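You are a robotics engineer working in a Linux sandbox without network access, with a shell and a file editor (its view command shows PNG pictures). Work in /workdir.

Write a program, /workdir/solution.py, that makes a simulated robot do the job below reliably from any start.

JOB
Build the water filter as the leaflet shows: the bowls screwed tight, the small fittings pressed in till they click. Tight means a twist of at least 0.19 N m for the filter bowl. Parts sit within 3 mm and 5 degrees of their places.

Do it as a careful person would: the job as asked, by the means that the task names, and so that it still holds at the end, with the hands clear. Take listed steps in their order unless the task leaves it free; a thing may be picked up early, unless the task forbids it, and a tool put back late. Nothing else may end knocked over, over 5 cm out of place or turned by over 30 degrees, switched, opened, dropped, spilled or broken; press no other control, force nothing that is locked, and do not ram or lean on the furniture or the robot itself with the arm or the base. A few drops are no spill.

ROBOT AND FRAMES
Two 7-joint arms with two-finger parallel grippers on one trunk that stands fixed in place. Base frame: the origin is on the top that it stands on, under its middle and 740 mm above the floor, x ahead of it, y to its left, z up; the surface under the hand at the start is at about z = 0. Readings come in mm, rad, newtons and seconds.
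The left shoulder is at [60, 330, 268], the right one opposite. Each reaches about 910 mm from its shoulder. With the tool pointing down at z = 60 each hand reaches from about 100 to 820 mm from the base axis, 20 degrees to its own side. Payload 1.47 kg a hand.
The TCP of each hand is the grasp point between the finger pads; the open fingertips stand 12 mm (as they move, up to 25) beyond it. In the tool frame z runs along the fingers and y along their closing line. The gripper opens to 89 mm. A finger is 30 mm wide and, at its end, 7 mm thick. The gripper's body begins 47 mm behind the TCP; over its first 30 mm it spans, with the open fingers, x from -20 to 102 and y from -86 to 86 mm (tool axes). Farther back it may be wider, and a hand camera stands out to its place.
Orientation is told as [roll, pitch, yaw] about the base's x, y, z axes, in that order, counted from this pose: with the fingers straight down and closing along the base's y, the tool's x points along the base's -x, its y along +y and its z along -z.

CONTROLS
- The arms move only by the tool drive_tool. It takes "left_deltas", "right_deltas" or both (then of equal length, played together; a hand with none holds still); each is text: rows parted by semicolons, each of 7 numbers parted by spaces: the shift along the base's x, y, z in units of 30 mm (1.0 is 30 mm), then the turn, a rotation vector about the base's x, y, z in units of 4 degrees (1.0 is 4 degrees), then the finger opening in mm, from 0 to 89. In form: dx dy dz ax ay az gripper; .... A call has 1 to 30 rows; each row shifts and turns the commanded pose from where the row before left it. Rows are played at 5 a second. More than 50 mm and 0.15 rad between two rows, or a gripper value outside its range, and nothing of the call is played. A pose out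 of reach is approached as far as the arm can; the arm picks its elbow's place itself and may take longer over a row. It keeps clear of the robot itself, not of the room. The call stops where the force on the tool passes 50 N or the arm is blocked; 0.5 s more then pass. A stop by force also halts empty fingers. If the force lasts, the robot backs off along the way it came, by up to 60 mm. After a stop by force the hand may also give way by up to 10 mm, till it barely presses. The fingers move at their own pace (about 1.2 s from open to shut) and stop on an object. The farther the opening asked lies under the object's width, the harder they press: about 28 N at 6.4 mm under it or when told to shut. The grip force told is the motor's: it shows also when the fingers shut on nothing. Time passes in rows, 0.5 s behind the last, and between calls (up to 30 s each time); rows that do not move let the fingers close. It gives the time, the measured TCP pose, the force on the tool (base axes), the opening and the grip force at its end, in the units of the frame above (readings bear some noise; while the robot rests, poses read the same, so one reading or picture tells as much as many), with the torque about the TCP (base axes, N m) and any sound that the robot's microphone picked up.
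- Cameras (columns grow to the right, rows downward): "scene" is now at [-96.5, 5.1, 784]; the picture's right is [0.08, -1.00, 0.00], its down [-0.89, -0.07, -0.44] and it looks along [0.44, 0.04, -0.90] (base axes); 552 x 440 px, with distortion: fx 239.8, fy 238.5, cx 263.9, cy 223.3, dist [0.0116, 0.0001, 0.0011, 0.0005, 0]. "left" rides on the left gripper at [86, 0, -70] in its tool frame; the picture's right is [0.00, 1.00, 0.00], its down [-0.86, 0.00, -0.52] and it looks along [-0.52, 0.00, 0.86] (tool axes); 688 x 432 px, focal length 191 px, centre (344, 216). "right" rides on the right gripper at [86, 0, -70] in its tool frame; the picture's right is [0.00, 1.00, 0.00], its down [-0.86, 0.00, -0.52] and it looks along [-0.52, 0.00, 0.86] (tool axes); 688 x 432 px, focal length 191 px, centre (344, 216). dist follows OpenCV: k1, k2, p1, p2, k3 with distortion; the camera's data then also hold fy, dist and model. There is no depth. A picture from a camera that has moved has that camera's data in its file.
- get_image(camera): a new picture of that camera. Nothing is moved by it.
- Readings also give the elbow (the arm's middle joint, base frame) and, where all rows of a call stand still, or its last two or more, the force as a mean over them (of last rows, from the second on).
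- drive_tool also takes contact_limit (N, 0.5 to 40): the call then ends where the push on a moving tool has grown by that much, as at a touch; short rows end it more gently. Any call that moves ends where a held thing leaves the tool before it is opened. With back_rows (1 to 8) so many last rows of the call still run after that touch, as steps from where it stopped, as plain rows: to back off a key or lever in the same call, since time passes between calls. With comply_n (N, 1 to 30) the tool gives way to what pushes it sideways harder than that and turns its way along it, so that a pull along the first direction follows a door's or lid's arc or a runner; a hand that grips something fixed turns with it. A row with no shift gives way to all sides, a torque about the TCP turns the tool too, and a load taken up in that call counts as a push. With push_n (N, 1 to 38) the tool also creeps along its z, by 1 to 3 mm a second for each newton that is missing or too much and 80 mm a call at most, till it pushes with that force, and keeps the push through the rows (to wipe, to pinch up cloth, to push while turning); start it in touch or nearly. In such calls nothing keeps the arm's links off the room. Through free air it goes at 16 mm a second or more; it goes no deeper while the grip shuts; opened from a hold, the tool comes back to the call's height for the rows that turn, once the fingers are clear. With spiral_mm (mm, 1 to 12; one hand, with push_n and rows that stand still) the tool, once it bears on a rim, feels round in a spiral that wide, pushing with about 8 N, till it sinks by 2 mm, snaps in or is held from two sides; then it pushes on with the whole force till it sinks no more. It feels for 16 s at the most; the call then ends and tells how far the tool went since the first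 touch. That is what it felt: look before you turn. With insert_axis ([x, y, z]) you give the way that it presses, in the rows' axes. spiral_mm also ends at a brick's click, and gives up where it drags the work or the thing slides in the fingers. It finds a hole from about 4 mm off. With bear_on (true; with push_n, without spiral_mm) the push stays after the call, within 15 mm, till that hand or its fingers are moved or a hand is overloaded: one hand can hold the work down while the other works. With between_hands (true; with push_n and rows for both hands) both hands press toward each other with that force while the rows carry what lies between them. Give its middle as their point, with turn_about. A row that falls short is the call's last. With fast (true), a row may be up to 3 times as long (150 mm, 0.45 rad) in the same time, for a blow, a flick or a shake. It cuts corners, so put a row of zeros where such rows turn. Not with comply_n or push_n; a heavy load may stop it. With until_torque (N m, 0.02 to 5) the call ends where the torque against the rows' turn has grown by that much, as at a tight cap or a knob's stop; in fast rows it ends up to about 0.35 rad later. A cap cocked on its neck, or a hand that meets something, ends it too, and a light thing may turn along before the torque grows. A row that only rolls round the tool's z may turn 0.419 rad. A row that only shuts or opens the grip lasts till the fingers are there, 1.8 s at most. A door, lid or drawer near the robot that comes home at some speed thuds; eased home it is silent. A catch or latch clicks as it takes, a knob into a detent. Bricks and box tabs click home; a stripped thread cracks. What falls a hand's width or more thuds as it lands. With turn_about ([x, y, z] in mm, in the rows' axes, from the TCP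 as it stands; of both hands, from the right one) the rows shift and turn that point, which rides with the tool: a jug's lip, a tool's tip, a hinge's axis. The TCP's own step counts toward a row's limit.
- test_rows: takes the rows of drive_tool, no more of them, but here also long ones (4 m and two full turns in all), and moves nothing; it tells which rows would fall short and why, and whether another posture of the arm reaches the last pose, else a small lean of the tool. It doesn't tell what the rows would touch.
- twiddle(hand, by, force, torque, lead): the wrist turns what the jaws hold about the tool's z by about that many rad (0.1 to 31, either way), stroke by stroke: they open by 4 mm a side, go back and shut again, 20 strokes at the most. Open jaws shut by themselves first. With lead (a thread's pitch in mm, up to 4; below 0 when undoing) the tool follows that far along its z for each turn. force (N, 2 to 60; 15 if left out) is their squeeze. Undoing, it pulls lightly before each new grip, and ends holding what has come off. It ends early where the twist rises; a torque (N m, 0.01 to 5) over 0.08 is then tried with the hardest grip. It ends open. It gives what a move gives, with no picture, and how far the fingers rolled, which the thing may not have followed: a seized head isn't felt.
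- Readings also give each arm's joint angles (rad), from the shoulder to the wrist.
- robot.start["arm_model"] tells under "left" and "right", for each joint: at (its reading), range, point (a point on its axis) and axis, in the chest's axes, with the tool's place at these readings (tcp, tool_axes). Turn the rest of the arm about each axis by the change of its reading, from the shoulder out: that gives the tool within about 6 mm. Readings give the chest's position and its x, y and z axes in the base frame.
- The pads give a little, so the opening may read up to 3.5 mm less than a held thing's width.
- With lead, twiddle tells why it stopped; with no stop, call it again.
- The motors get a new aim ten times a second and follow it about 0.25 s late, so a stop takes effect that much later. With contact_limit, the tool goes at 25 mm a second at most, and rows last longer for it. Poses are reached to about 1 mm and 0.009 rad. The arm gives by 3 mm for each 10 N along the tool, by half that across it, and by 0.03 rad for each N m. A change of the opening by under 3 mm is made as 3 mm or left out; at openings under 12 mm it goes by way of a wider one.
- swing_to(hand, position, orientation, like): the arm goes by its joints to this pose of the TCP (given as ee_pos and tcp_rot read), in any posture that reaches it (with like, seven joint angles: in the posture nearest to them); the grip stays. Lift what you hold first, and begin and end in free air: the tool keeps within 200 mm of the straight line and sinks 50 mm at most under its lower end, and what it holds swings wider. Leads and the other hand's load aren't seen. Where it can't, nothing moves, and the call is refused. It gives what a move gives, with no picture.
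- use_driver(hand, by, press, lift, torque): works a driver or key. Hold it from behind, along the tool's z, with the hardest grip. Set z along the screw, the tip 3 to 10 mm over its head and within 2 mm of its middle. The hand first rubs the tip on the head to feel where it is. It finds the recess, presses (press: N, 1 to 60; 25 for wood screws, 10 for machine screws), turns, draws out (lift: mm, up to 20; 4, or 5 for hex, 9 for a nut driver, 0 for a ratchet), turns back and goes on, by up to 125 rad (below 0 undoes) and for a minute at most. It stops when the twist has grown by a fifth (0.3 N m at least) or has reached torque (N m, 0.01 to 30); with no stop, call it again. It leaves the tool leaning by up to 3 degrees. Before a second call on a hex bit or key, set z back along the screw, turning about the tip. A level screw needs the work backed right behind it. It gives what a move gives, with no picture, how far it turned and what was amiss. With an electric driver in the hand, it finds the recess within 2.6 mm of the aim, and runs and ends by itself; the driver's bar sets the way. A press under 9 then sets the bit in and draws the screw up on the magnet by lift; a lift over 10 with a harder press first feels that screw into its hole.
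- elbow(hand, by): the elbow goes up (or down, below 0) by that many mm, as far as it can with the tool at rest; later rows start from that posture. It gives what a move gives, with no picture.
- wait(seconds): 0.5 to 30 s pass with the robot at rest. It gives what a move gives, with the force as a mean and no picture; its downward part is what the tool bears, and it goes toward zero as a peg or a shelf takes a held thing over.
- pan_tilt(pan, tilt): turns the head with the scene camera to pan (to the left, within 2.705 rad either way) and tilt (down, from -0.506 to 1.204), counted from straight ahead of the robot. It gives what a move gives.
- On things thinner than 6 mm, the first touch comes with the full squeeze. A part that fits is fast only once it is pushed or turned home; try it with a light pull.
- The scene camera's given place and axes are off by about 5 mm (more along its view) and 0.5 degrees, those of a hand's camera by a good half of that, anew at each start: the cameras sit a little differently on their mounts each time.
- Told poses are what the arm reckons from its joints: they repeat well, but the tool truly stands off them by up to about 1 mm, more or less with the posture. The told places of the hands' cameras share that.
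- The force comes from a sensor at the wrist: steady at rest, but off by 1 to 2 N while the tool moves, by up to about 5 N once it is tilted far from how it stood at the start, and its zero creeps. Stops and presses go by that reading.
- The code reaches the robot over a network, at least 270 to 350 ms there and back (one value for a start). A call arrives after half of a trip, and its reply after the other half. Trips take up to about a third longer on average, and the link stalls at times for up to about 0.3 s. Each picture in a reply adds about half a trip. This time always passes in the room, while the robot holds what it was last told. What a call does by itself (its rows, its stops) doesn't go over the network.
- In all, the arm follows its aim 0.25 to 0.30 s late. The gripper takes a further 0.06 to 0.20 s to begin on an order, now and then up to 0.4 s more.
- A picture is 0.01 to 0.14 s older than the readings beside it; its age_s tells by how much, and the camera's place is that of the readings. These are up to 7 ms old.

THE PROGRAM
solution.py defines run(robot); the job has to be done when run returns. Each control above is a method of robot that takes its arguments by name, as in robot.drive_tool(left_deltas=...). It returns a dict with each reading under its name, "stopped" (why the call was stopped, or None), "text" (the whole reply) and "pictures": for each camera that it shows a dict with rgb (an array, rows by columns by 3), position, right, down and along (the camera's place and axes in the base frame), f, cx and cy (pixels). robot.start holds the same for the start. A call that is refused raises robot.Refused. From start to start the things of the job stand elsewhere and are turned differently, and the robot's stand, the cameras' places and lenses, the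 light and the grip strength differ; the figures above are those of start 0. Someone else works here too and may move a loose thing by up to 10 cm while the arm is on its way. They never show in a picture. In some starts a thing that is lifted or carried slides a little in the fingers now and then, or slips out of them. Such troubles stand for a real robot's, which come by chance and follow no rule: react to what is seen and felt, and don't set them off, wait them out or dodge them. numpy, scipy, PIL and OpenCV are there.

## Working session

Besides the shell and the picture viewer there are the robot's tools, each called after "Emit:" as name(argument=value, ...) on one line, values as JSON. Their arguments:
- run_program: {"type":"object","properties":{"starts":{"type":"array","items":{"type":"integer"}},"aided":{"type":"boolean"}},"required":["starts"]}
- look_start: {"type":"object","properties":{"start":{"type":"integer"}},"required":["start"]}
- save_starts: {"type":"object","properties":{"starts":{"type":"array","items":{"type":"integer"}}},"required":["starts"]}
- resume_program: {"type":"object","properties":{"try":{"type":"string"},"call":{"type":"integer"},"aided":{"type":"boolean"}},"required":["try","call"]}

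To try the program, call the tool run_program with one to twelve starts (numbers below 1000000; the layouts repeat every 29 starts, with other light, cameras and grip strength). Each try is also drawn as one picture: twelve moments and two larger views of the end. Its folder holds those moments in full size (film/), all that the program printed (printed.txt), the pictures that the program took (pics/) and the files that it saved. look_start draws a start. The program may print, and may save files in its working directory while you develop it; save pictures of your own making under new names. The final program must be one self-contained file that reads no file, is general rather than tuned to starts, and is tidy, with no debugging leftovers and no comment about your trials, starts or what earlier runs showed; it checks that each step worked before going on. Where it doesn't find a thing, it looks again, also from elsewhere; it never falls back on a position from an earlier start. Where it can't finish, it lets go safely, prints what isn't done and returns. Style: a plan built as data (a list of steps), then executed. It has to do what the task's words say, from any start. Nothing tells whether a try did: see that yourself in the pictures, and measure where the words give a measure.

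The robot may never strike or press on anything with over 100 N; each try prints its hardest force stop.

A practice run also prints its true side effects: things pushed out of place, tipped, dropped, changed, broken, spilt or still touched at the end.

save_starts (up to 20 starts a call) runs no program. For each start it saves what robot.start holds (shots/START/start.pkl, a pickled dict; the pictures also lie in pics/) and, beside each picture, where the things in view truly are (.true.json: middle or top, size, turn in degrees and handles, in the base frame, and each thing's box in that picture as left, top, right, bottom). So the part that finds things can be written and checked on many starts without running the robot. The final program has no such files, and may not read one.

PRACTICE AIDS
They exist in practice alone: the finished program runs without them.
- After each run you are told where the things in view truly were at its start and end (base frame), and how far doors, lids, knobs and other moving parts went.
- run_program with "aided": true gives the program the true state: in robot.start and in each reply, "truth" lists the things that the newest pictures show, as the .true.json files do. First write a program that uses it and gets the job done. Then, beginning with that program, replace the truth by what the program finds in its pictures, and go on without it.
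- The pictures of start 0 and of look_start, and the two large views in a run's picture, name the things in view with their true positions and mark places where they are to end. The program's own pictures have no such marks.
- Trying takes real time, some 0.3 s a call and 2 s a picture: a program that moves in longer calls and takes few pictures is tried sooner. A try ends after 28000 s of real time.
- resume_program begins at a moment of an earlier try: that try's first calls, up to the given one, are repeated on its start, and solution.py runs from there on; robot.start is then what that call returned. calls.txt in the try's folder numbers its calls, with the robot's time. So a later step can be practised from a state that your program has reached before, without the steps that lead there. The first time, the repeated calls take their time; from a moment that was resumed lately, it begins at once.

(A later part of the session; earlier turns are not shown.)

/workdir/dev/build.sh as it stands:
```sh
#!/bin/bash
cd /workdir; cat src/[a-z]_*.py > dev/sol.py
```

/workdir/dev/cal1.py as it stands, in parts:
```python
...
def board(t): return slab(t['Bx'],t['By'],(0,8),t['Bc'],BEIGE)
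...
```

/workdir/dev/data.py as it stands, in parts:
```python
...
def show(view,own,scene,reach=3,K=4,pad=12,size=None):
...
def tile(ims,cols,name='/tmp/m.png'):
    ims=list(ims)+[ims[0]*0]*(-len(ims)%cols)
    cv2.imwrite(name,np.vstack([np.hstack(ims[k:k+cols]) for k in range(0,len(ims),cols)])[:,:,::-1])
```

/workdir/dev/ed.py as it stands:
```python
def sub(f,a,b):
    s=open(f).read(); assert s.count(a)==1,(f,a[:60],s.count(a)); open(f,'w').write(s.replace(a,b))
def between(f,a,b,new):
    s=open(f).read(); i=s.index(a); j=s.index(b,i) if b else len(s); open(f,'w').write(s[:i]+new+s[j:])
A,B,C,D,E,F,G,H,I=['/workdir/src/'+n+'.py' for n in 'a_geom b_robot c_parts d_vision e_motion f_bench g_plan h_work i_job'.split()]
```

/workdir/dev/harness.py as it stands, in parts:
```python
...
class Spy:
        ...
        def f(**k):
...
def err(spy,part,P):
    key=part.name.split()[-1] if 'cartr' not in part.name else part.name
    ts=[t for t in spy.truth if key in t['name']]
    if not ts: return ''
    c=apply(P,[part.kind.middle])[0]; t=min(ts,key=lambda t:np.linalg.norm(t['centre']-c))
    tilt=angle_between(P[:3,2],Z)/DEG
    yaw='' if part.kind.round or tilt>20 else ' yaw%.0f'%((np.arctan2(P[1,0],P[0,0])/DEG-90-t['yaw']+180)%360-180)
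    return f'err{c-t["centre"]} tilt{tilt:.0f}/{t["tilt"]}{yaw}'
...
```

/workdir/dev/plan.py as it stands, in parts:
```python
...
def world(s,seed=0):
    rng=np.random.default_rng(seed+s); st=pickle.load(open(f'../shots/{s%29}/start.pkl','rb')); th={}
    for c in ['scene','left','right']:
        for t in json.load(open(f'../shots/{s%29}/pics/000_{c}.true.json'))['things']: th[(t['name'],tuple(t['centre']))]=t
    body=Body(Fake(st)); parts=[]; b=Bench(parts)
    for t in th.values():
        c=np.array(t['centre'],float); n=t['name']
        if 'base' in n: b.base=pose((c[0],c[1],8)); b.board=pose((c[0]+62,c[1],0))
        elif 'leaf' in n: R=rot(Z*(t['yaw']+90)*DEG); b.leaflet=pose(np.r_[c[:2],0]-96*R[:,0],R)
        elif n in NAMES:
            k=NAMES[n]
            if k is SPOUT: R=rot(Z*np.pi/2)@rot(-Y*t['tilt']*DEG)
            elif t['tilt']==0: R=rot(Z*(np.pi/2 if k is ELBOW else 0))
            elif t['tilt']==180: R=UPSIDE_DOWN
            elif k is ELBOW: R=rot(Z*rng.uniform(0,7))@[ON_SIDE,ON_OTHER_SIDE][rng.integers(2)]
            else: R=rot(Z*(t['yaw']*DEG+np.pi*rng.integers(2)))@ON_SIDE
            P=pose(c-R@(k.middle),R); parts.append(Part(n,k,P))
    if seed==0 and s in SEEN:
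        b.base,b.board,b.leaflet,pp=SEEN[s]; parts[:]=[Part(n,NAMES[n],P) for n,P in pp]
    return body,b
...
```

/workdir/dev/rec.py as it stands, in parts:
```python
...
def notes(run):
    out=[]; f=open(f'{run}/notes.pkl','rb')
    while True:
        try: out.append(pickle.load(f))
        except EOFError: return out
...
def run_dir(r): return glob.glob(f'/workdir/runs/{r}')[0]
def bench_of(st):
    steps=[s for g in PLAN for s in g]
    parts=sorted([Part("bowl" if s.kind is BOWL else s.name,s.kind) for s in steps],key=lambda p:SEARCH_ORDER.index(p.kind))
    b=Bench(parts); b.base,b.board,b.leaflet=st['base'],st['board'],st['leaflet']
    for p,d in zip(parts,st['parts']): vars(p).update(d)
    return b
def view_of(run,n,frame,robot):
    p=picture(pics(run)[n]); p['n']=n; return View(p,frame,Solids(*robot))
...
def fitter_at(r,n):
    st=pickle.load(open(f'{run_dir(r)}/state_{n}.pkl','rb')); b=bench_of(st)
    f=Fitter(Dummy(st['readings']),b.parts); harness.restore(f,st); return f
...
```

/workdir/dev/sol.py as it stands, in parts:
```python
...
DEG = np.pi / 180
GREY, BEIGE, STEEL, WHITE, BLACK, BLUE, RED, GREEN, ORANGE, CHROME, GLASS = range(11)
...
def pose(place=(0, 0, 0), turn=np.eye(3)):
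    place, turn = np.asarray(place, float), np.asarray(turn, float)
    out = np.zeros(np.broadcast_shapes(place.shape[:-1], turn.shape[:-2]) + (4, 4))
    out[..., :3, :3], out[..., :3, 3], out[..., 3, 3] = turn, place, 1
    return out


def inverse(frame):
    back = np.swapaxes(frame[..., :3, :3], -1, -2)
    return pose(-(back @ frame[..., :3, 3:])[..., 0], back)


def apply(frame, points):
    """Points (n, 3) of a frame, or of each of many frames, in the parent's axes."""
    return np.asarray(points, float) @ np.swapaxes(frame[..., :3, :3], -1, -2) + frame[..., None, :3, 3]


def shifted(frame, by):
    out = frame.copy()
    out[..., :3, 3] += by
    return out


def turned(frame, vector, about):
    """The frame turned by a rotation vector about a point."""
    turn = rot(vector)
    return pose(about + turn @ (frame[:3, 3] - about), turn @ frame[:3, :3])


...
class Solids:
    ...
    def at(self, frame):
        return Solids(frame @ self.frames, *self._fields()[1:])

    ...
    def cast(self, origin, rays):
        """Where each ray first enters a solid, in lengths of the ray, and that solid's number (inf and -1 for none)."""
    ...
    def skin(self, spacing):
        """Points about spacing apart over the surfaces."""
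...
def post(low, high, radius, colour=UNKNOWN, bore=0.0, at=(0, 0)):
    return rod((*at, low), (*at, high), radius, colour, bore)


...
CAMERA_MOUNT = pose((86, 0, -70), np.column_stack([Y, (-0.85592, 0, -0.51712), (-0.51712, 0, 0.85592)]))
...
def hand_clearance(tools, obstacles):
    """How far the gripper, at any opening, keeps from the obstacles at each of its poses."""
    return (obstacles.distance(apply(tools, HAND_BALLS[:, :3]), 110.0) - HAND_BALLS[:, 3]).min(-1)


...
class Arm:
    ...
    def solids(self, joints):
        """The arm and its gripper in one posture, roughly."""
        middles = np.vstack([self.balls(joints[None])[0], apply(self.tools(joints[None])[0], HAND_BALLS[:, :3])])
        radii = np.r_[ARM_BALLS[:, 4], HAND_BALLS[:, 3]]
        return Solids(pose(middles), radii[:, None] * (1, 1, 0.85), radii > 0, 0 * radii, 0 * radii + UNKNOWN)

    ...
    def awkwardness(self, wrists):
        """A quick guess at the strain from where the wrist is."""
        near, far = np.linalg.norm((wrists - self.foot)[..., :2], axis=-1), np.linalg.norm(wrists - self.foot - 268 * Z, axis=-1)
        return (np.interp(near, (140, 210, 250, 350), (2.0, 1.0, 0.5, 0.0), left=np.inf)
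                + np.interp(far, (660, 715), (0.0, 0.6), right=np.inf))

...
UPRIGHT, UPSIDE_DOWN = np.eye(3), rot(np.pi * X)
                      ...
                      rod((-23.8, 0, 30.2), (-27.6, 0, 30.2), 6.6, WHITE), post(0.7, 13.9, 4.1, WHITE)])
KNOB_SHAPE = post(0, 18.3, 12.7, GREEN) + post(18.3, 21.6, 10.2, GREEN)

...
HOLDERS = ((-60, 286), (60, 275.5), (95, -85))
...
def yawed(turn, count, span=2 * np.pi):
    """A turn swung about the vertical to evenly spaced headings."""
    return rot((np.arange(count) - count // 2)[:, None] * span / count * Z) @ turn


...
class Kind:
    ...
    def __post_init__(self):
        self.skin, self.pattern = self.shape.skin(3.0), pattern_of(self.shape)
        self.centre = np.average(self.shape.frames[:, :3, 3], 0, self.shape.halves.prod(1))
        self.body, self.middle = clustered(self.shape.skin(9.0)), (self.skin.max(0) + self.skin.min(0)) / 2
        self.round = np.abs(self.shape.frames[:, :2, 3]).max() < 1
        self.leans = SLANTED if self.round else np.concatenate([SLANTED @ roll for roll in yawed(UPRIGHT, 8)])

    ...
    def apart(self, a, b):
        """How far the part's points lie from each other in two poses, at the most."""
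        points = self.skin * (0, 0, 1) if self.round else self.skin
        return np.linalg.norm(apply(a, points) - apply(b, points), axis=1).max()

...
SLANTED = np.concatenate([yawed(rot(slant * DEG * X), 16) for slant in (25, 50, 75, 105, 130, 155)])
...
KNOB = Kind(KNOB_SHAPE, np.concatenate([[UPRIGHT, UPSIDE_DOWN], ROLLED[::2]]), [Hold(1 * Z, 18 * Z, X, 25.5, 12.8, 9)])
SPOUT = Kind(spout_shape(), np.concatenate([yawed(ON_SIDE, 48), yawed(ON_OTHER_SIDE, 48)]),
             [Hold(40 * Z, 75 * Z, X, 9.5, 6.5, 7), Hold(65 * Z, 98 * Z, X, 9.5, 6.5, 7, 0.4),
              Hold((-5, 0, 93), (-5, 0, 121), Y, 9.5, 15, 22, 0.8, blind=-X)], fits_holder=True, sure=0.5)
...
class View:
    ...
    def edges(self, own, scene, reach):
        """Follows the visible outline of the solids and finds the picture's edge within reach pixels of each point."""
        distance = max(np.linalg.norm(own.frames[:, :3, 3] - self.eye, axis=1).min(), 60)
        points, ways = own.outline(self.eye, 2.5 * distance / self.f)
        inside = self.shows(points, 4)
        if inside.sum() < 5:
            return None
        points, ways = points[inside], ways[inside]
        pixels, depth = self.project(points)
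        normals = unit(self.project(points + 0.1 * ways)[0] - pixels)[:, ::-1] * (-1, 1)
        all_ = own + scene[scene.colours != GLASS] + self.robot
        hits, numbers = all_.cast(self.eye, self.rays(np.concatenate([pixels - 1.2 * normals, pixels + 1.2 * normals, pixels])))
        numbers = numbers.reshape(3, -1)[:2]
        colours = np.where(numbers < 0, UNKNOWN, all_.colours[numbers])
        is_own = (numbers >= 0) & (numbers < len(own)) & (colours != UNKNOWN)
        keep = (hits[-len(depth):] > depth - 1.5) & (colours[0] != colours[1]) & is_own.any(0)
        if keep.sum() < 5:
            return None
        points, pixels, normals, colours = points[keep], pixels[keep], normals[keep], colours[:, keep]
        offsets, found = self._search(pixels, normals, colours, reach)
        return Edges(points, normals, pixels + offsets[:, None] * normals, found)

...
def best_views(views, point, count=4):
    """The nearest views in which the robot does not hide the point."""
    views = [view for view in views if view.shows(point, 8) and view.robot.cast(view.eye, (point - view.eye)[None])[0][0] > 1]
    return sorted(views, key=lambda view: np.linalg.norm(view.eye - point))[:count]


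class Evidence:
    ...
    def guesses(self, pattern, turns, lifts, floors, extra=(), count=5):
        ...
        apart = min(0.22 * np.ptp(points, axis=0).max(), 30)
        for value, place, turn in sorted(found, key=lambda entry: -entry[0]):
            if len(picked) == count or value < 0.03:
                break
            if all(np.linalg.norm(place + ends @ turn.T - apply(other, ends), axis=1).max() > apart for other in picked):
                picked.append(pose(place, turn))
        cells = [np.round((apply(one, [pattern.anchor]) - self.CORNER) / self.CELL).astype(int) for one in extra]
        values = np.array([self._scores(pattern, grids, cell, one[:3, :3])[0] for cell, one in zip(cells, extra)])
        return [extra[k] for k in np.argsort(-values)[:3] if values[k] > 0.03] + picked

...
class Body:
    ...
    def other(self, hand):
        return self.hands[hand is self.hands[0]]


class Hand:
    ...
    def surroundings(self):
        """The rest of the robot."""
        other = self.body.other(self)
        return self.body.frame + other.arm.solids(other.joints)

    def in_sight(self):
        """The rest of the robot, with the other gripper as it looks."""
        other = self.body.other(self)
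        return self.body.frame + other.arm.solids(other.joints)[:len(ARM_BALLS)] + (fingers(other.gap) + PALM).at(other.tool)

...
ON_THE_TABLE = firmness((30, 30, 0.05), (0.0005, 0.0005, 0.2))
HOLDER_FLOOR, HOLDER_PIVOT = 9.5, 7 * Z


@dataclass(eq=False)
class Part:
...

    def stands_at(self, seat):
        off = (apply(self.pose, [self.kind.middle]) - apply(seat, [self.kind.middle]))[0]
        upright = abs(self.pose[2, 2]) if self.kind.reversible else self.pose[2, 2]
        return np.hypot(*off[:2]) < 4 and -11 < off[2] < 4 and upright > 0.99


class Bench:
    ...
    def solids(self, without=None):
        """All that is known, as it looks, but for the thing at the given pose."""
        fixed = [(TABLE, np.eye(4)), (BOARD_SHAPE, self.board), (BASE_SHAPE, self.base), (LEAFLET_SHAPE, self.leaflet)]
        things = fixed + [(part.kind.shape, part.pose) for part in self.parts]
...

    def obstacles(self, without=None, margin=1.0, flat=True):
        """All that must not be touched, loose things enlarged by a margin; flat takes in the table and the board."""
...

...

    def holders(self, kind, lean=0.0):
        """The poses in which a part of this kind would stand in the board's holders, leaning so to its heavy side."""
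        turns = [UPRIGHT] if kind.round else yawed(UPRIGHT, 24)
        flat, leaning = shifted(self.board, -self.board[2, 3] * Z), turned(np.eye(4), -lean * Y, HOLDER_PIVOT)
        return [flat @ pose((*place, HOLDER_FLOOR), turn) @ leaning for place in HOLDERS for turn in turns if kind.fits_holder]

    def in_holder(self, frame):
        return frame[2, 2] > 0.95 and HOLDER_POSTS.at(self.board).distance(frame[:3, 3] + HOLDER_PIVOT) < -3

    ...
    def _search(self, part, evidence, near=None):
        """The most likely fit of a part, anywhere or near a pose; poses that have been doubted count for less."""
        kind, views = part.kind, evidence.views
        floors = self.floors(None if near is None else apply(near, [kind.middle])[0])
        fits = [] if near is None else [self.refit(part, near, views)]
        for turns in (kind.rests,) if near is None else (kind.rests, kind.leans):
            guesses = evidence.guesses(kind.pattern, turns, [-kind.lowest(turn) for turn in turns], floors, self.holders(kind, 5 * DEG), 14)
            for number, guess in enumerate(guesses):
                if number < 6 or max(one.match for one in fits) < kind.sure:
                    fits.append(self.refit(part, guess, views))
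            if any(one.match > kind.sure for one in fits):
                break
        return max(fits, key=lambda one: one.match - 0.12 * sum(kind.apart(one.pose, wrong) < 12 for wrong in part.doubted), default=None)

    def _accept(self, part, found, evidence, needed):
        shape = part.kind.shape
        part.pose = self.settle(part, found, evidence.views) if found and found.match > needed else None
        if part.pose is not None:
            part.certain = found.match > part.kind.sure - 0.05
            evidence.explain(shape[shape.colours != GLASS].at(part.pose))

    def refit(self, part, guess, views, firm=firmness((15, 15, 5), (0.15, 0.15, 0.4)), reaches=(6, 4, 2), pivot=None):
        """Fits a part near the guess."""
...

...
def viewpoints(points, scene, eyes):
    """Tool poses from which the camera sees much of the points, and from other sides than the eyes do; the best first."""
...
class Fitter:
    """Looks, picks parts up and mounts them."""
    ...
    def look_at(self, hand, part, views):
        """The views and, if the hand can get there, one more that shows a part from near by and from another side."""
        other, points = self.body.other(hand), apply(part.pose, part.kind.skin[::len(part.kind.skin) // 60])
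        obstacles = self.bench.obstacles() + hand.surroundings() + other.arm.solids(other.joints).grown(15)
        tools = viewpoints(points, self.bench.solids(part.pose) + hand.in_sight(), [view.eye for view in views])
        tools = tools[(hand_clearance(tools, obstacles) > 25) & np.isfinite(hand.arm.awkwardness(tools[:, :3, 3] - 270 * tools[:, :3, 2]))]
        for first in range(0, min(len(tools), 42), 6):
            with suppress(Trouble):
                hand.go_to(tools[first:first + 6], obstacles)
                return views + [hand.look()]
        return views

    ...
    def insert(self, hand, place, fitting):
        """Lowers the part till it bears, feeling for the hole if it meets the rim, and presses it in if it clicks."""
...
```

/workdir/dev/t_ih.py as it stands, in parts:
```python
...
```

View /tmp/m.png

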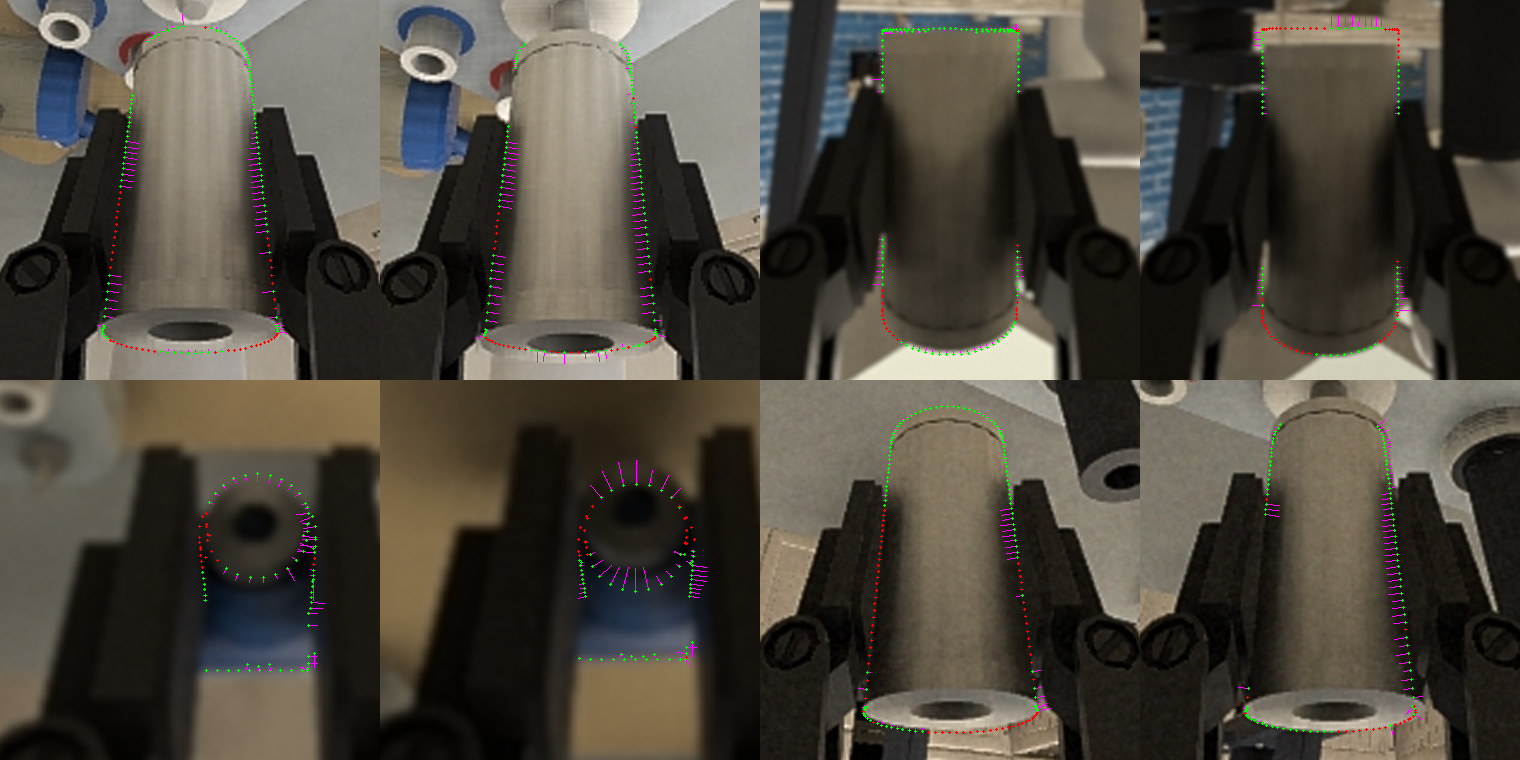

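```bash
cd /workdir/dev; python3 - <<'EOF'
from ed import *
sub(C," + post(18.3, 21.6, 10.2, GREEN)","")
sub('/workdir/dev/harness.py',"[part.kind.middle])[0]; t=min","[part.kind.middle+(1.85*Z if part.kind is KNOB else 0)])[0]; t=min")
sub('/workdir/dev/plan.py',"R@(k.middle)","R@(k.middle+(1.85*Z if k is KNOB else 0))")
sub(D,'''        keep = (hits[-len(depth):] > depth - 1.5) & (colours[0] != colours[1]) & is_own.any(0)
''','''        by_finger = (numbers >= len(all_) - len(self.robot)) & (colours == BLACK)
        keep = (hits[-len(depth):] > depth - 1.5) & (colours[0] != colours[1]) & is_own.any(0) & ~by_finger.any(0)
''')
sub(F,'''part.certain = found.match > part.kind.sure - 0.05
''','''part.certain = found.match > part.kind.sure - 0.05 and not part.doubts(part.pose)
''')
sub(F,"0.12 * sum(kind.apart(one.pose, wrong) < 12 for wrong in part.doubted)","0.12 * part.doubts(one.pose)")
sub(F,'''    def stands_at''','''    def doubts(self, place):
        """How often the part has turned out not to be in about this pose."""
        return sum(self.kind.apart(place, wrong) < 12 for wrong in self.doubted)

    def stands_at''')
EOF
cd ..; bash dev/build.sh; OMP_NUM_THREADS=1 python3 dev/t_ih.py;  cat > dev/t_s2.py <<'EOF'
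import sys; sys.path.insert(0,'/workdir/dev')
from rec import *
ims=[]
for r,n in (('017_start30',516),('017_start51',499)):
    run=run_dir(r); k=[k for k in notes(run) if k['what']=='survey' and k['views'][-1][0]==n][0]
    views=[view_of(run,*v) for v in k['views']]; b=bench_of(k['state']); p=b.parts[-1]
    t=[t for ts in k['truth'][-8:] for t in ts if 'spout' in t['name']][0]; print(t); false=p.pose
    c=np.array(t['centre'],float)
    if t['tilt']<20: gs=b.holders(SPOUT,8*DEG)
    else: gs=[pose(c-R@SPOUT.middle,R) for R in SPOUT.rests]
    gs=[g for g in gs if np.linalg.norm(apply(g,[SPOUT.middle])[0]-c)<14]
    fs=[b.refit(p,g,views) for g in gs]; best=max(fs,key=lambda f:f.match); print(len(gs),best.match,best.seen, b.refit(p,false,views).match)
    for P in (best.pose,false):
        ims+=[show(v,SPOUT.shape.at(P),b.solids(p.pose),2,size=190) for v in (best_views(views,apply(P,[SPOUT.middle])[0])*2)[:4]]
tile(ims,8)
EOF
OMP_NUM_THREADS=1 python3 dev/t_s2.py
```

```text
55 58 white cartridge 0.62 err[ 1.01 -1.05 -0.42] tilt0/0 | 0.75 err[ 3.67 -3.67 -5.71] tilt16/0 t0.5
55 61 white cartridge 0.64 err[-0.68  1.17 -2.55] tilt1/3 | 0.76 err[ 8.39 -7.39 -5.15] tilt23/3 t0.5
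55 152 black cartridge 0.39 err[17.73  7.92 -7.6 ] tilt1/140 | 0.87 err[ 0.17 -0.49 -0.36] tilt39/140 t0.3
55 155 black cartridge 0.38 err[14.44  6.49 -6.17] tilt0/141 | 0.77 err[3.29 1.35 0.3 ] tilt38/141 t0.3
55 222 black cartridge 0.29 err[12.36  7.55 -7.78] tilt1/30 | 0.85 err[-0.45 -1.14 -0.21] tilt22/30 t0.3
55 225 black cartridge 0.28 err[11.02  7.88 -6.79] tilt2/31 | 0.82 err[-1.9  -1.27 -1.34] tilt31/31 t0.3
30 357 bowl 0.68 err[ 0.9  -0.05  0.77] tilt3/5 | 0.68 err[ 0.9  -0.05  0.77] tilt3/5 t1.3
30 461 inlet elbow 0.88 err[ 0.97 -0.85 -0.04] tilt0/4 yaw0 | 0.88 err[ 0.97 -0.85 -0.04] tilt0/4 yaw0 t0.4
30 464 inlet elbow 0.63 err[ 2.84 -3.28 -1.15] tilt1/14 yaw2 | 0.83 err[-0.09  1.69 -0.18] tilt18/14 yaw2 t0.4
30 467 inlet elbow 0.69 err[ 1.3  -0.48 -0.61] tilt0/16 yaw2 | 0.89 err[-0.37  1.89 -0.06] tilt22/16 t0.4
50 77 white cartridge 0.62 err[ 0.39  0.11 -1.32] tilt1/1 | 0.76 err[ 3.78  3.66 -5.11] tilt0/1 t0.4
50 80 white cartridge 0.56 err[ 4.55  5.65 -7.36] tilt2/1 | 0.56 err[ 4.55  5.65 -7.36] tilt2/1 t0.4
50 83 white cartridge 0.44 err[ 5.67  5.86 -7.71] tilt1/5 | 0.44 err[ 5.67  5.86 -7.71] tilt1/5 t0.4
50 393 inlet elbow 0.69 err[ 0.67  0.28 -1.12] tilt90/92 | 0.69 err[ 0.67  0.28 -1.12] tilt90/92 t0.4
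50 396 inlet elbow 0.62 err[-4.44  1.   -2.12] tilt90/92 | 0.80 err[ -3.87   0.67 -11.84] tilt90/92 t0.4
34 78 white cartridge 0.71 err[ 1.22  0.78 -0.35] tilt0/1 | 0.71 err[ 1.22  0.78 -0.35] tilt0/1 t0.3
34 81 white cartridge 0.63 err[-1.23 -0.2  -0.92] tilt0/0 | 0.89 err[ 0.73  0.64 -0.6 ] tilt1/0 t0.3
t6 469 bowl 0.27 err[ 6.51 -3.88 -3.74] tilt1/11 | 0.73 err[-1.45  0.36 -1.89] tilt10/11 t1.7
{'name': 'filter spout', 'centre': [410.0, -82.0, 75.0], 'size': [20.0, 67.0, 134.0], 'yaw': 3.0, 'tilt': 9, 'foot_top_z': [3.0, 146.0]}
3 0.4722838137472284 448 0.6
{'name': 'filter spout', 'centre': [328.0, -180.0, 17.0], 'size': [20.0, 67.0, 134.0], 'yaw': -136.0, 'tilt': 93, 'foot_top_z': [2.0, 31.0]}
96 0.5522727272727272 437 0.09027777777777778
```

View /tmp/m.png

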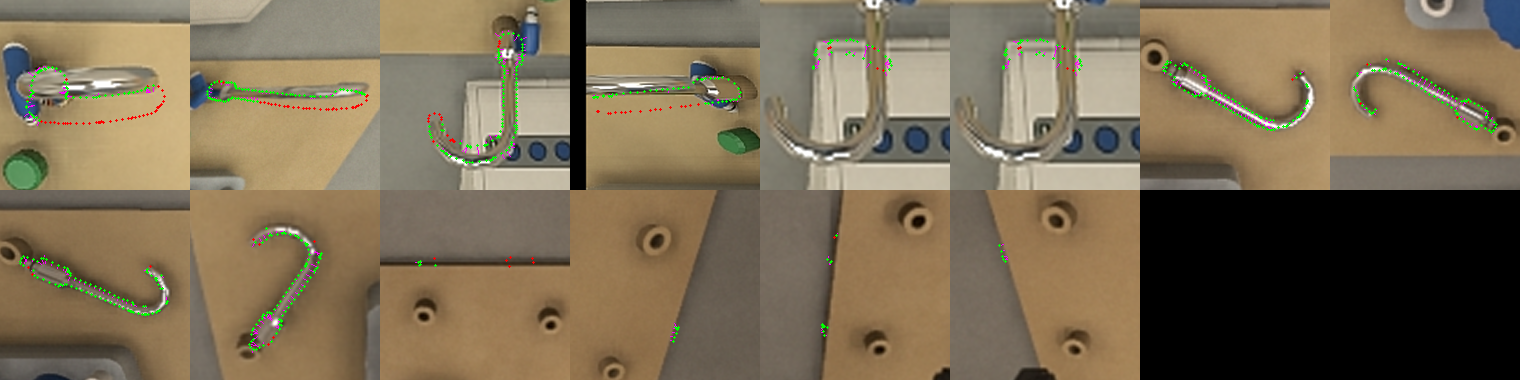

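```bash
cd /workdir/dev; python3 - <<'EOF'
from ed import *
between(F,'''    def holders(self''','''    def in_holder''','''    def holders(self, kind, leans=(np.zeros(3),)):
        """The poses in which a part of this kind would stand, or lean, in the board's holders."""
        turns, flat = [UPRIGHT] if kind.round else yawed(UPRIGHT, 24), shifted(self.board, -self.board[2, 3] * Z)
        return [flat @ pose((*place, HOLDER_FLOOR), turn) @ turned(np.eye(4), lean, HOLDER_PIVOT)
                for place, turn, lean in product(HOLDERS, turns, leans) if kind.fits_holder]

''')
sub(F,"HOLDER_FLOOR, HOLDER_PIVOT = 9.5, 7 * Z\n","HOLDER_FLOOR, HOLDER_PIVOT = 9.5, 7 * Z\nHOLDER_LEANS = np.vstack([np.zeros(3), 7 * DEG * yawed(UPRIGHT, 8) @ X])\n")
sub(F,"self.holders(kind, 5 * DEG), 14)","self.holders(kind, HOLDER_LEANS), 14)")
sub(F,'''                if number < 6 or max(one.match for one in fits) < kind.sure:
                    fits.append(self.refit(part, guess, views))
''','''                if number < 7 or all(one.match < kind.sure for one in fits):
                    found = self.refit(part, guess, views)
                    fits += [found] * self._in_view(part, found.pose, views)
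''')
sub(F,'''    def _accept(self''','''    def _in_view(self, part, place, views):
        """Whether a part in this pose would be at least half open to one of the cameras."""
        points, scene = apply(place, part.kind.marks), self.solids(part.pose)
        return any((scene.cast(view.eye, points - view.eye)[0] > 0.98).mean() > 0.5 for view in best_views(views, points.mean(0)))

    def _accept(self''')
sub(C,"        self.leans = SLANTED","        self.marks = self.skin[::len(self.skin) // 60]\n        self.leans = SLANTED")
sub(H,"apply(part.pose, part.kind.skin[::len(part.kind.skin) // 60])","apply(part.pose, part.kind.marks)")
sub(D,"np.argsort(-values)[:3] if","np.argsort(-values)[:4] if")
sub('/workdir/dev/t_spout.py',"b.holders(SPOUT,8*DEG)","b.holders(SPOUT,[-8*DEG*Y])")
EOF
cd ..; bash dev/build.sh; (OMP_NUM_THREADS=1 python3 dev/t_sv.py 017_start30 017_start37  > /tmp/a.txt &  OMP_NUM_THREADS=1 python3 dev/t_sv.py  017_start51 017_start55 > /tmp/b.txt; wait); cat /tmp/a.txt /tmp/b.txt
cat > dev/t_la.py <<'EOF'
import sys; sys.path.insert(0,'/workdir/dev')
from rec import *
import time
f=fitter_at('017_start37',492); p=f.bench.parts[-1]
for hand in f.body.hands:
    t=time.process_time(); other=f.body.other(hand); pts=apply(p.pose,p.kind.marks); eyes=[]
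    for i in range(3):
        T=viewpoints(pts,f.bench.solids(p.pose)+hand.in_sight(),eyes); ob=f.bench.obstacles()+hand.surroundings()
        T=T[(hand_clearance(T,ob)>25)&np.isfinite(hand.arm.awkwardness(T[:,:3,3]-270*T[:,:3,2]))]
        C=T[0]@CAMERA_MOUNT; eyes.append(C[:3,3]); q=apply(inverse(C),[pts.mean(0)])[0]
        print(hand.name,len(T),T[0,:3,3].round(),(C[:3,3]-pts.mean(0)).round(),(q[:2]/q[2]*191).round(),np.arccos(-T[0,2,2])/DEG,time.process_time()-t)
EOF
OMP_NUM_THREADS=1 python3 dev/t_la.py
```

```text
017_start30 36 flow k 0.85 [0.31 0.7  0.  ] tilt0/0 | spout 0.57 [ 0.9  -0.32 -1.55] tilt5/4 yaw2 t19
017_start30 168 flow k 0.81 [0.25 0.44 0.  ] tilt0/0 | spout 0.59 [ 3.    0.55 -2.16] tilt6/5 yaw7 t19
017_start30 516 flow k 0.92 [0.37 1.31 0.01] tilt0/0 | inlet  0.58 [ 1.4  -0.27 -4.09] tilt71/46 | spout 0.65 [ 1.11  0.62 -2.17] tilt9/9 yaw-0 t20
017_start30 560 flow k 0.95 [0.22 1.39 0.01] tilt0/0 | inlet  0.58 [ 0.95  0.08 -5.29] tilt70/46 | spout 0.66 [ 1.2   2.74 -0.99] tilt7/9 yaw0 t20
017_start30 602 flow k 0.92 [0.3  1.08 0.01] tilt0/0 | inlet  0.59 [ 1.32  0.06 -4.23] tilt67/46 | spout 0.63 [ 0.97 -0.03 -2.45] tilt9/9 yaw-1 t19
017_start37 36 flow k 0.92 [0.33 0.44 0.  ] tilt0/0 | spout 0.65 [ 0.41 -0.05 -1.47] tilt4/4 yaw2 t22
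017_start37 577 spout 0.60 [ 1.03  1.2  -1.29] tilt93/93 t17
017_start51 36 flow k 0.88 [ 0.25  0.06 -0.  ] tilt0/0 | spout 0.79 [-0.13 -0.31 -1.43] tilt4/4 yaw-0 t20
017_start51 499 spout 0.46 [ 0.98  1.75 -0.92] tilt93/93 t18
017_start51 550 spout 0.49 [ 1.1   1.13 -0.84] tilt93/93 t19
017_start51 614 spout 0.63 [ 0.49  1.14 -0.53] tilt88/88 t20
017_start55 36 flow k 0.79 [ 2.06 -0.56  0.  ] tilt0/0 | inlet  0.67 [-0.17 -0.52 -0.3 ] tilt90/90 | black  0.69 [2.56 0.48 0.4 ] tilt90/90 | spout 0.66 [ 0.37 -0.4  -1.53] tilt5/4 yaw-1 t21
017_start55 198 flow k 0.82 [ 1.99 -0.5   0.02] tilt0/0 | spout 0.64 [ 0.91  0.22 -2.27] tilt6/6 yaw-0 t21
017_start55 643 flow k 0.89 [ 1.63 -0.96  0.01] tilt0/0 | spout 0.64 [ 1.35  0.63 -2.27] tilt8/8 yaw0 t18
left 56 [350. -96. 172.] [-149.  -86.   80.] [  0. -31.] 43.198590513648185 0.04813179700000003
left 56 [458.  64. 158.] [106.  61. 146.] [199. -69.] 5.561759328850203 0.100876317
left 56 [279.   7. 210.] [-220.  127.  118.] [  0. -31.] 43.198590513648185 0.15445451300000002
right 37 [458.  64. 158.] [106.  61. 146.] [199. -69.] 5.561759328850203 0.05141983299999997
right 37 [ 410. -222.  104.] [ -86. -149.   80.] [199. -69.] 19.43824067114978 0.10479880799999997
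right 37 [372. -12. 172.] [-86. 149.  80.] [ -0. -31.] 43.198590513648185 0.161957413
```

```bash
cd /workdir; cat > dev/opts.py <<'EOF'
_w=sol.work_through
sol.work_through=lambda f,plan: _w(f,[plan[7],plan[0][1:2],plan[5]])
_l=Fitter.line_up
Fitter.line_up=lambda s,part,move,held,entry,wary: _l(s,part,move,held,entry,True)
EOF
cat solution.py; cat dev/sum.sh
```

```text
import sys; sys.path.insert(0,'/workdir/dev')
from harness import run
#!/bin/bash
# sum.sh RUN : short account of each try
for d in /workdir/runs/$1_start*; do echo "== ${d##*/}"; grep -h "TROUBLE\|END\|ABORT\|Error\|NONE\|MOVE.* w 0" $d/brief.txt | cut -c1-${2:-130}; done
```

Emit:
run_program(starts=[6,55,30,9], aided=true)

```text
start 6: the program ran to its end; ended at 511 s after 245 calls; force stops 0; side effects: none; picture: runs/018_start6/film.png
truly, at the start (base frame, mm): white cartridge middle [124.0, -127.0, 17.0], turned -86.0 degrees; black cartridge middle [198.0, 317.0, 44.0], turned 47.0 degrees; orange cartridge middle [229.0, -300.0, 17.0], turned -3.0 degrees; filter bowl middle [405.0, 90.0, 36.0], turned 0.0 degrees; filter bowl middle [380.0, 182.0, 36.0], turned -116.0 degrees; filter bowl middle [290.0, -295.0, 31.0], turned 30.0 degrees; filter spout middle [403.0, -27.0, 76.0], turned 0.0 degrees; inlet elbow middle [460.0, 324.0, 8.0], turned 159.0 degrees; flush stopper middle [402.0, 374.0, 18.0], turned -123.0 degrees; flow knob middle [327.0, -47.0, 19.0], turned -21.0 degrees; water filter leaflet middle [553.0, 85.0, 133.0], turned -90.0 degrees; filter base middle [246.0, 85.0, 39.0], turned -90.0 degrees; beige work board middle [308.0, 85.0, 12.0], turned -90.0 degrees
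truly, at the end (base frame, mm): white cartridge middle [246.0, 173.0, 88.0], turned -69.0 degrees; black cartridge middle [198.0, 317.0, 44.0], turned 47.0 degrees; orange cartridge middle [229.0, -300.0, 17.0], turned -3.0 degrees; filter bowl middle [405.0, 90.0, 36.0], turned 0.0 degrees; filter bowl middle [380.0, 183.0, 37.0], turned 144.0 degrees; filter bowl middle [290.0, -295.0, 31.0], turned 30.0 degrees; filter spout middle [245.0, -50.0, 109.0], turned -102.0 degrees; inlet elbow middle [258.0, 226.0, 62.0], turned -90.0 degrees; flush stopper middle [402.0, 374.0, 18.0], turned -123.0 degrees; flow knob middle [327.0, -47.0, 19.0], turned -21.0 degrees
Not done: black cartridge, orange cartridge, middle bowl, left bowl, right bowl, flush stopper, flow knob.
[245] END t510 cpu54 real751 rss378

start 55: the program ran to its end; ended at 544 s after 270 calls; force stops 0; side effects: none; picture: runs/018_start55/film.png
truly, at the start (base frame, mm): white cartridge middle [216.0, -237.0, 44.0], turned -24.0 degrees; black cartridge middle [127.0, 256.0, 18.0], turned 89.0 degrees; orange cartridge middle [486.0, -253.0, 17.0], turned -94.0 degrees; filter bowl middle [269.0, 255.0, 36.0], turned 35.0 degrees; filter bowl middle [299.0, -173.0, 36.0], turned 167.0 degrees; filter bowl middle [304.0, -264.0, 36.0], turned -159.0 degrees; filter spout middle [403.0, -77.0, 76.0], turned 0.0 degrees; inlet elbow middle [187.0, 290.0, 16.0], turned -167.0 degrees; flush stopper middle [387.0, 380.0, 10.0], turned 164.0 degrees; flow knob middle [336.0, 138.0, 19.0], turned 94.0 degrees; water filter leaflet middle [587.0, 34.0, 133.0], turned -91.0 degrees; beige work board middle [308.0, 35.0, 12.0], turned -90.0 degrees; filter base middle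 [246.0, 35.0, 39.0], turned -90.0 degrees
truly, at the end (base frame, mm): white cartridge middle [246.0, 124.0, 88.0], turned -21.0 degrees; black cartridge middle [128.0, 258.0, 17.0], turned 90.0 degrees; orange cartridge middle [486.0, -253.0, 17.0], turned -94.0 degrees; filter bowl middle [269.0, 254.0, 37.0], turned -57.0 degrees; filter bowl middle [299.0, -173.0, 37.0], turned -102.0 degrees; filter bowl middle [304.0, -264.0, 36.0], turned -101.0 degrees; filter spout middle [245.0, -104.0, 109.0], turned -92.0 degrees; inlet elbow middle [258.0, 178.0, 62.0], turned -93.0 degrees; flush stopper middle [387.0, 380.0, 10.0], turned 164.0 degrees; flow knob middle [336.0, 138.0, 19.0], turned 94.0 degrees
Not done: black cartridge, orange cartridge, middle bowl, left bowl, right bowl, flush stopper, flow knob.
[270] END t544 cpu72 real794 rss204

start 30: the program ran to its end; ended at 500 s after 236 calls; force stops 0; side effects: none; picture: runs/018_start30/film.png
truly, at the start (base frame, mm): white cartridge middle [250.0, -222.0, 44.0], turned -140.0 degrees; black cartridge middle [220.0, 240.0, 44.0], turned -48.0 degrees; orange cartridge middle [170.0, -350.0, 17.0], turned 170.0 degrees; filter bowl middle [403.0, 224.0, 36.0], turned -132.0 degrees; filter bowl middle [358.0, -155.0, 57.0], turned -90.0 degrees; filter bowl middle [306.0, -293.0, 36.0], turned -90.0 degrees; filter spout middle [403.0, -77.0, 76.0], turned 0.0 degrees; inlet elbow middle [323.0, 296.0, 16.0], turned 146.0 degrees; flush stopper middle [308.0, 364.0, 17.0], turned -166.0 degrees; flow knob middle [350.0, -22.0, 19.0], turned 144.0 degrees; water filter leaflet middle [567.0, 134.0, 133.0], turned -88.0 degrees; filter base middle [246.0, 35.0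, 39.0], turned -90.0 degrees; beige work board middle [308.0, 35.0, 12.0], turned -90.0 degrees
truly, at the end (base frame, mm): white cartridge middle [246.0, 123.0, 88.0], turned -136.0 degrees; black cartridge middle [220.0, 240.0, 44.0], turned -48.0 degrees; orange cartridge middle [170.0, -350.0, 17.0], turned 170.0 degrees; filter bowl middle [403.0, 224.0, 37.0], turned 137.0 degrees; filter bowl middle [358.0, -155.0, 57.0], turned -90.0 degrees; filter bowl middle [306.0, -293.0, 36.0], turned -90.0 degrees; filter spout middle [245.0, -102.0, 109.0], turned -97.0 degrees; inlet elbow middle [258.0, 177.0, 62.0], turned -89.0 degrees; flush stopper middle [308.0, 365.0, 17.0], turned -171.0 degrees; flow knob middle [350.0, -22.0, 19.0], turned 144.0 degrees
Not done: black cartridge, orange cartridge, middle bowl, left bowl, right bowl, flush stopper, flow knob.
[236] END t500 cpu59 real727 rss183

start 9: the program ran to its end; ended at 419 s after 204 calls; force stops 0; side effects: none; picture: runs/018_start9/film.png
truly, at the start (base frame, mm): white cartridge middle [200.0, -229.0, 44.0], turned -7.0 degrees; black cartridge middle [130.0, 194.0, 44.0], turned -21.0 degrees; orange cartridge middle [205.0, -304.0, 44.0], turned -66.0 degrees; filter bowl middle [299.0, 49.0, 36.0], turned -29.0 degrees; filter bowl middle [308.0, -205.0, 57.0], turned -90.0 degrees; filter bowl middle [349.0, -326.0, 36.0], turned -2.0 degrees; filter spout middle [353.0, -127.0, 76.0], turned 0.0 degrees; inlet elbow middle [198.0, 227.0, 16.0], turned 152.0 degrees; flush stopper middle [167.0, 273.0, 18.0], turned 100.0 degrees; flow knob middle [354.0, -22.0, 19.0], turned -85.0 degrees; water filter leaflet middle [545.0, -36.0, 133.0], turned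 -96.0 degrees; beige work board middle [258.0, -15.0, 12.0], turned -90.0 degrees; filter base middle [196.0, -15.0, 39.0], turned -90.0 degrees
truly, at the end (base frame, mm): white cartridge middle [196.0, 73.0, 88.0], turned -7.0 degrees; black cartridge middle [130.0, 194.0, 44.0], turned -21.0 degrees; orange cartridge middle [205.0, -304.0, 44.0], turned -66.0 degrees; filter bowl middle [299.0, 49.0, 36.0], turned -29.0 degrees; filter bowl middle [308.0, -205.0, 57.0], turned -90.0 degrees; filter bowl middle [349.0, -326.0, 36.0], turned -2.0 degrees; filter spout middle [195.0, -155.0, 109.0], turned -91.0 degrees; inlet elbow middle [208.0, 127.0, 62.0], turned -91.0 degrees; flush stopper middle [167.0, 273.0, 18.0], turned 100.0 degrees; flow knob middle [354.0, -22.0, 19.0], turned -85.0 degrees
Not done: black cartridge, orange cartridge, middle bowl, left bowl, right bowl, flush stopper, flow knob.
[204] END t419 cpu44 real609 rss208
```

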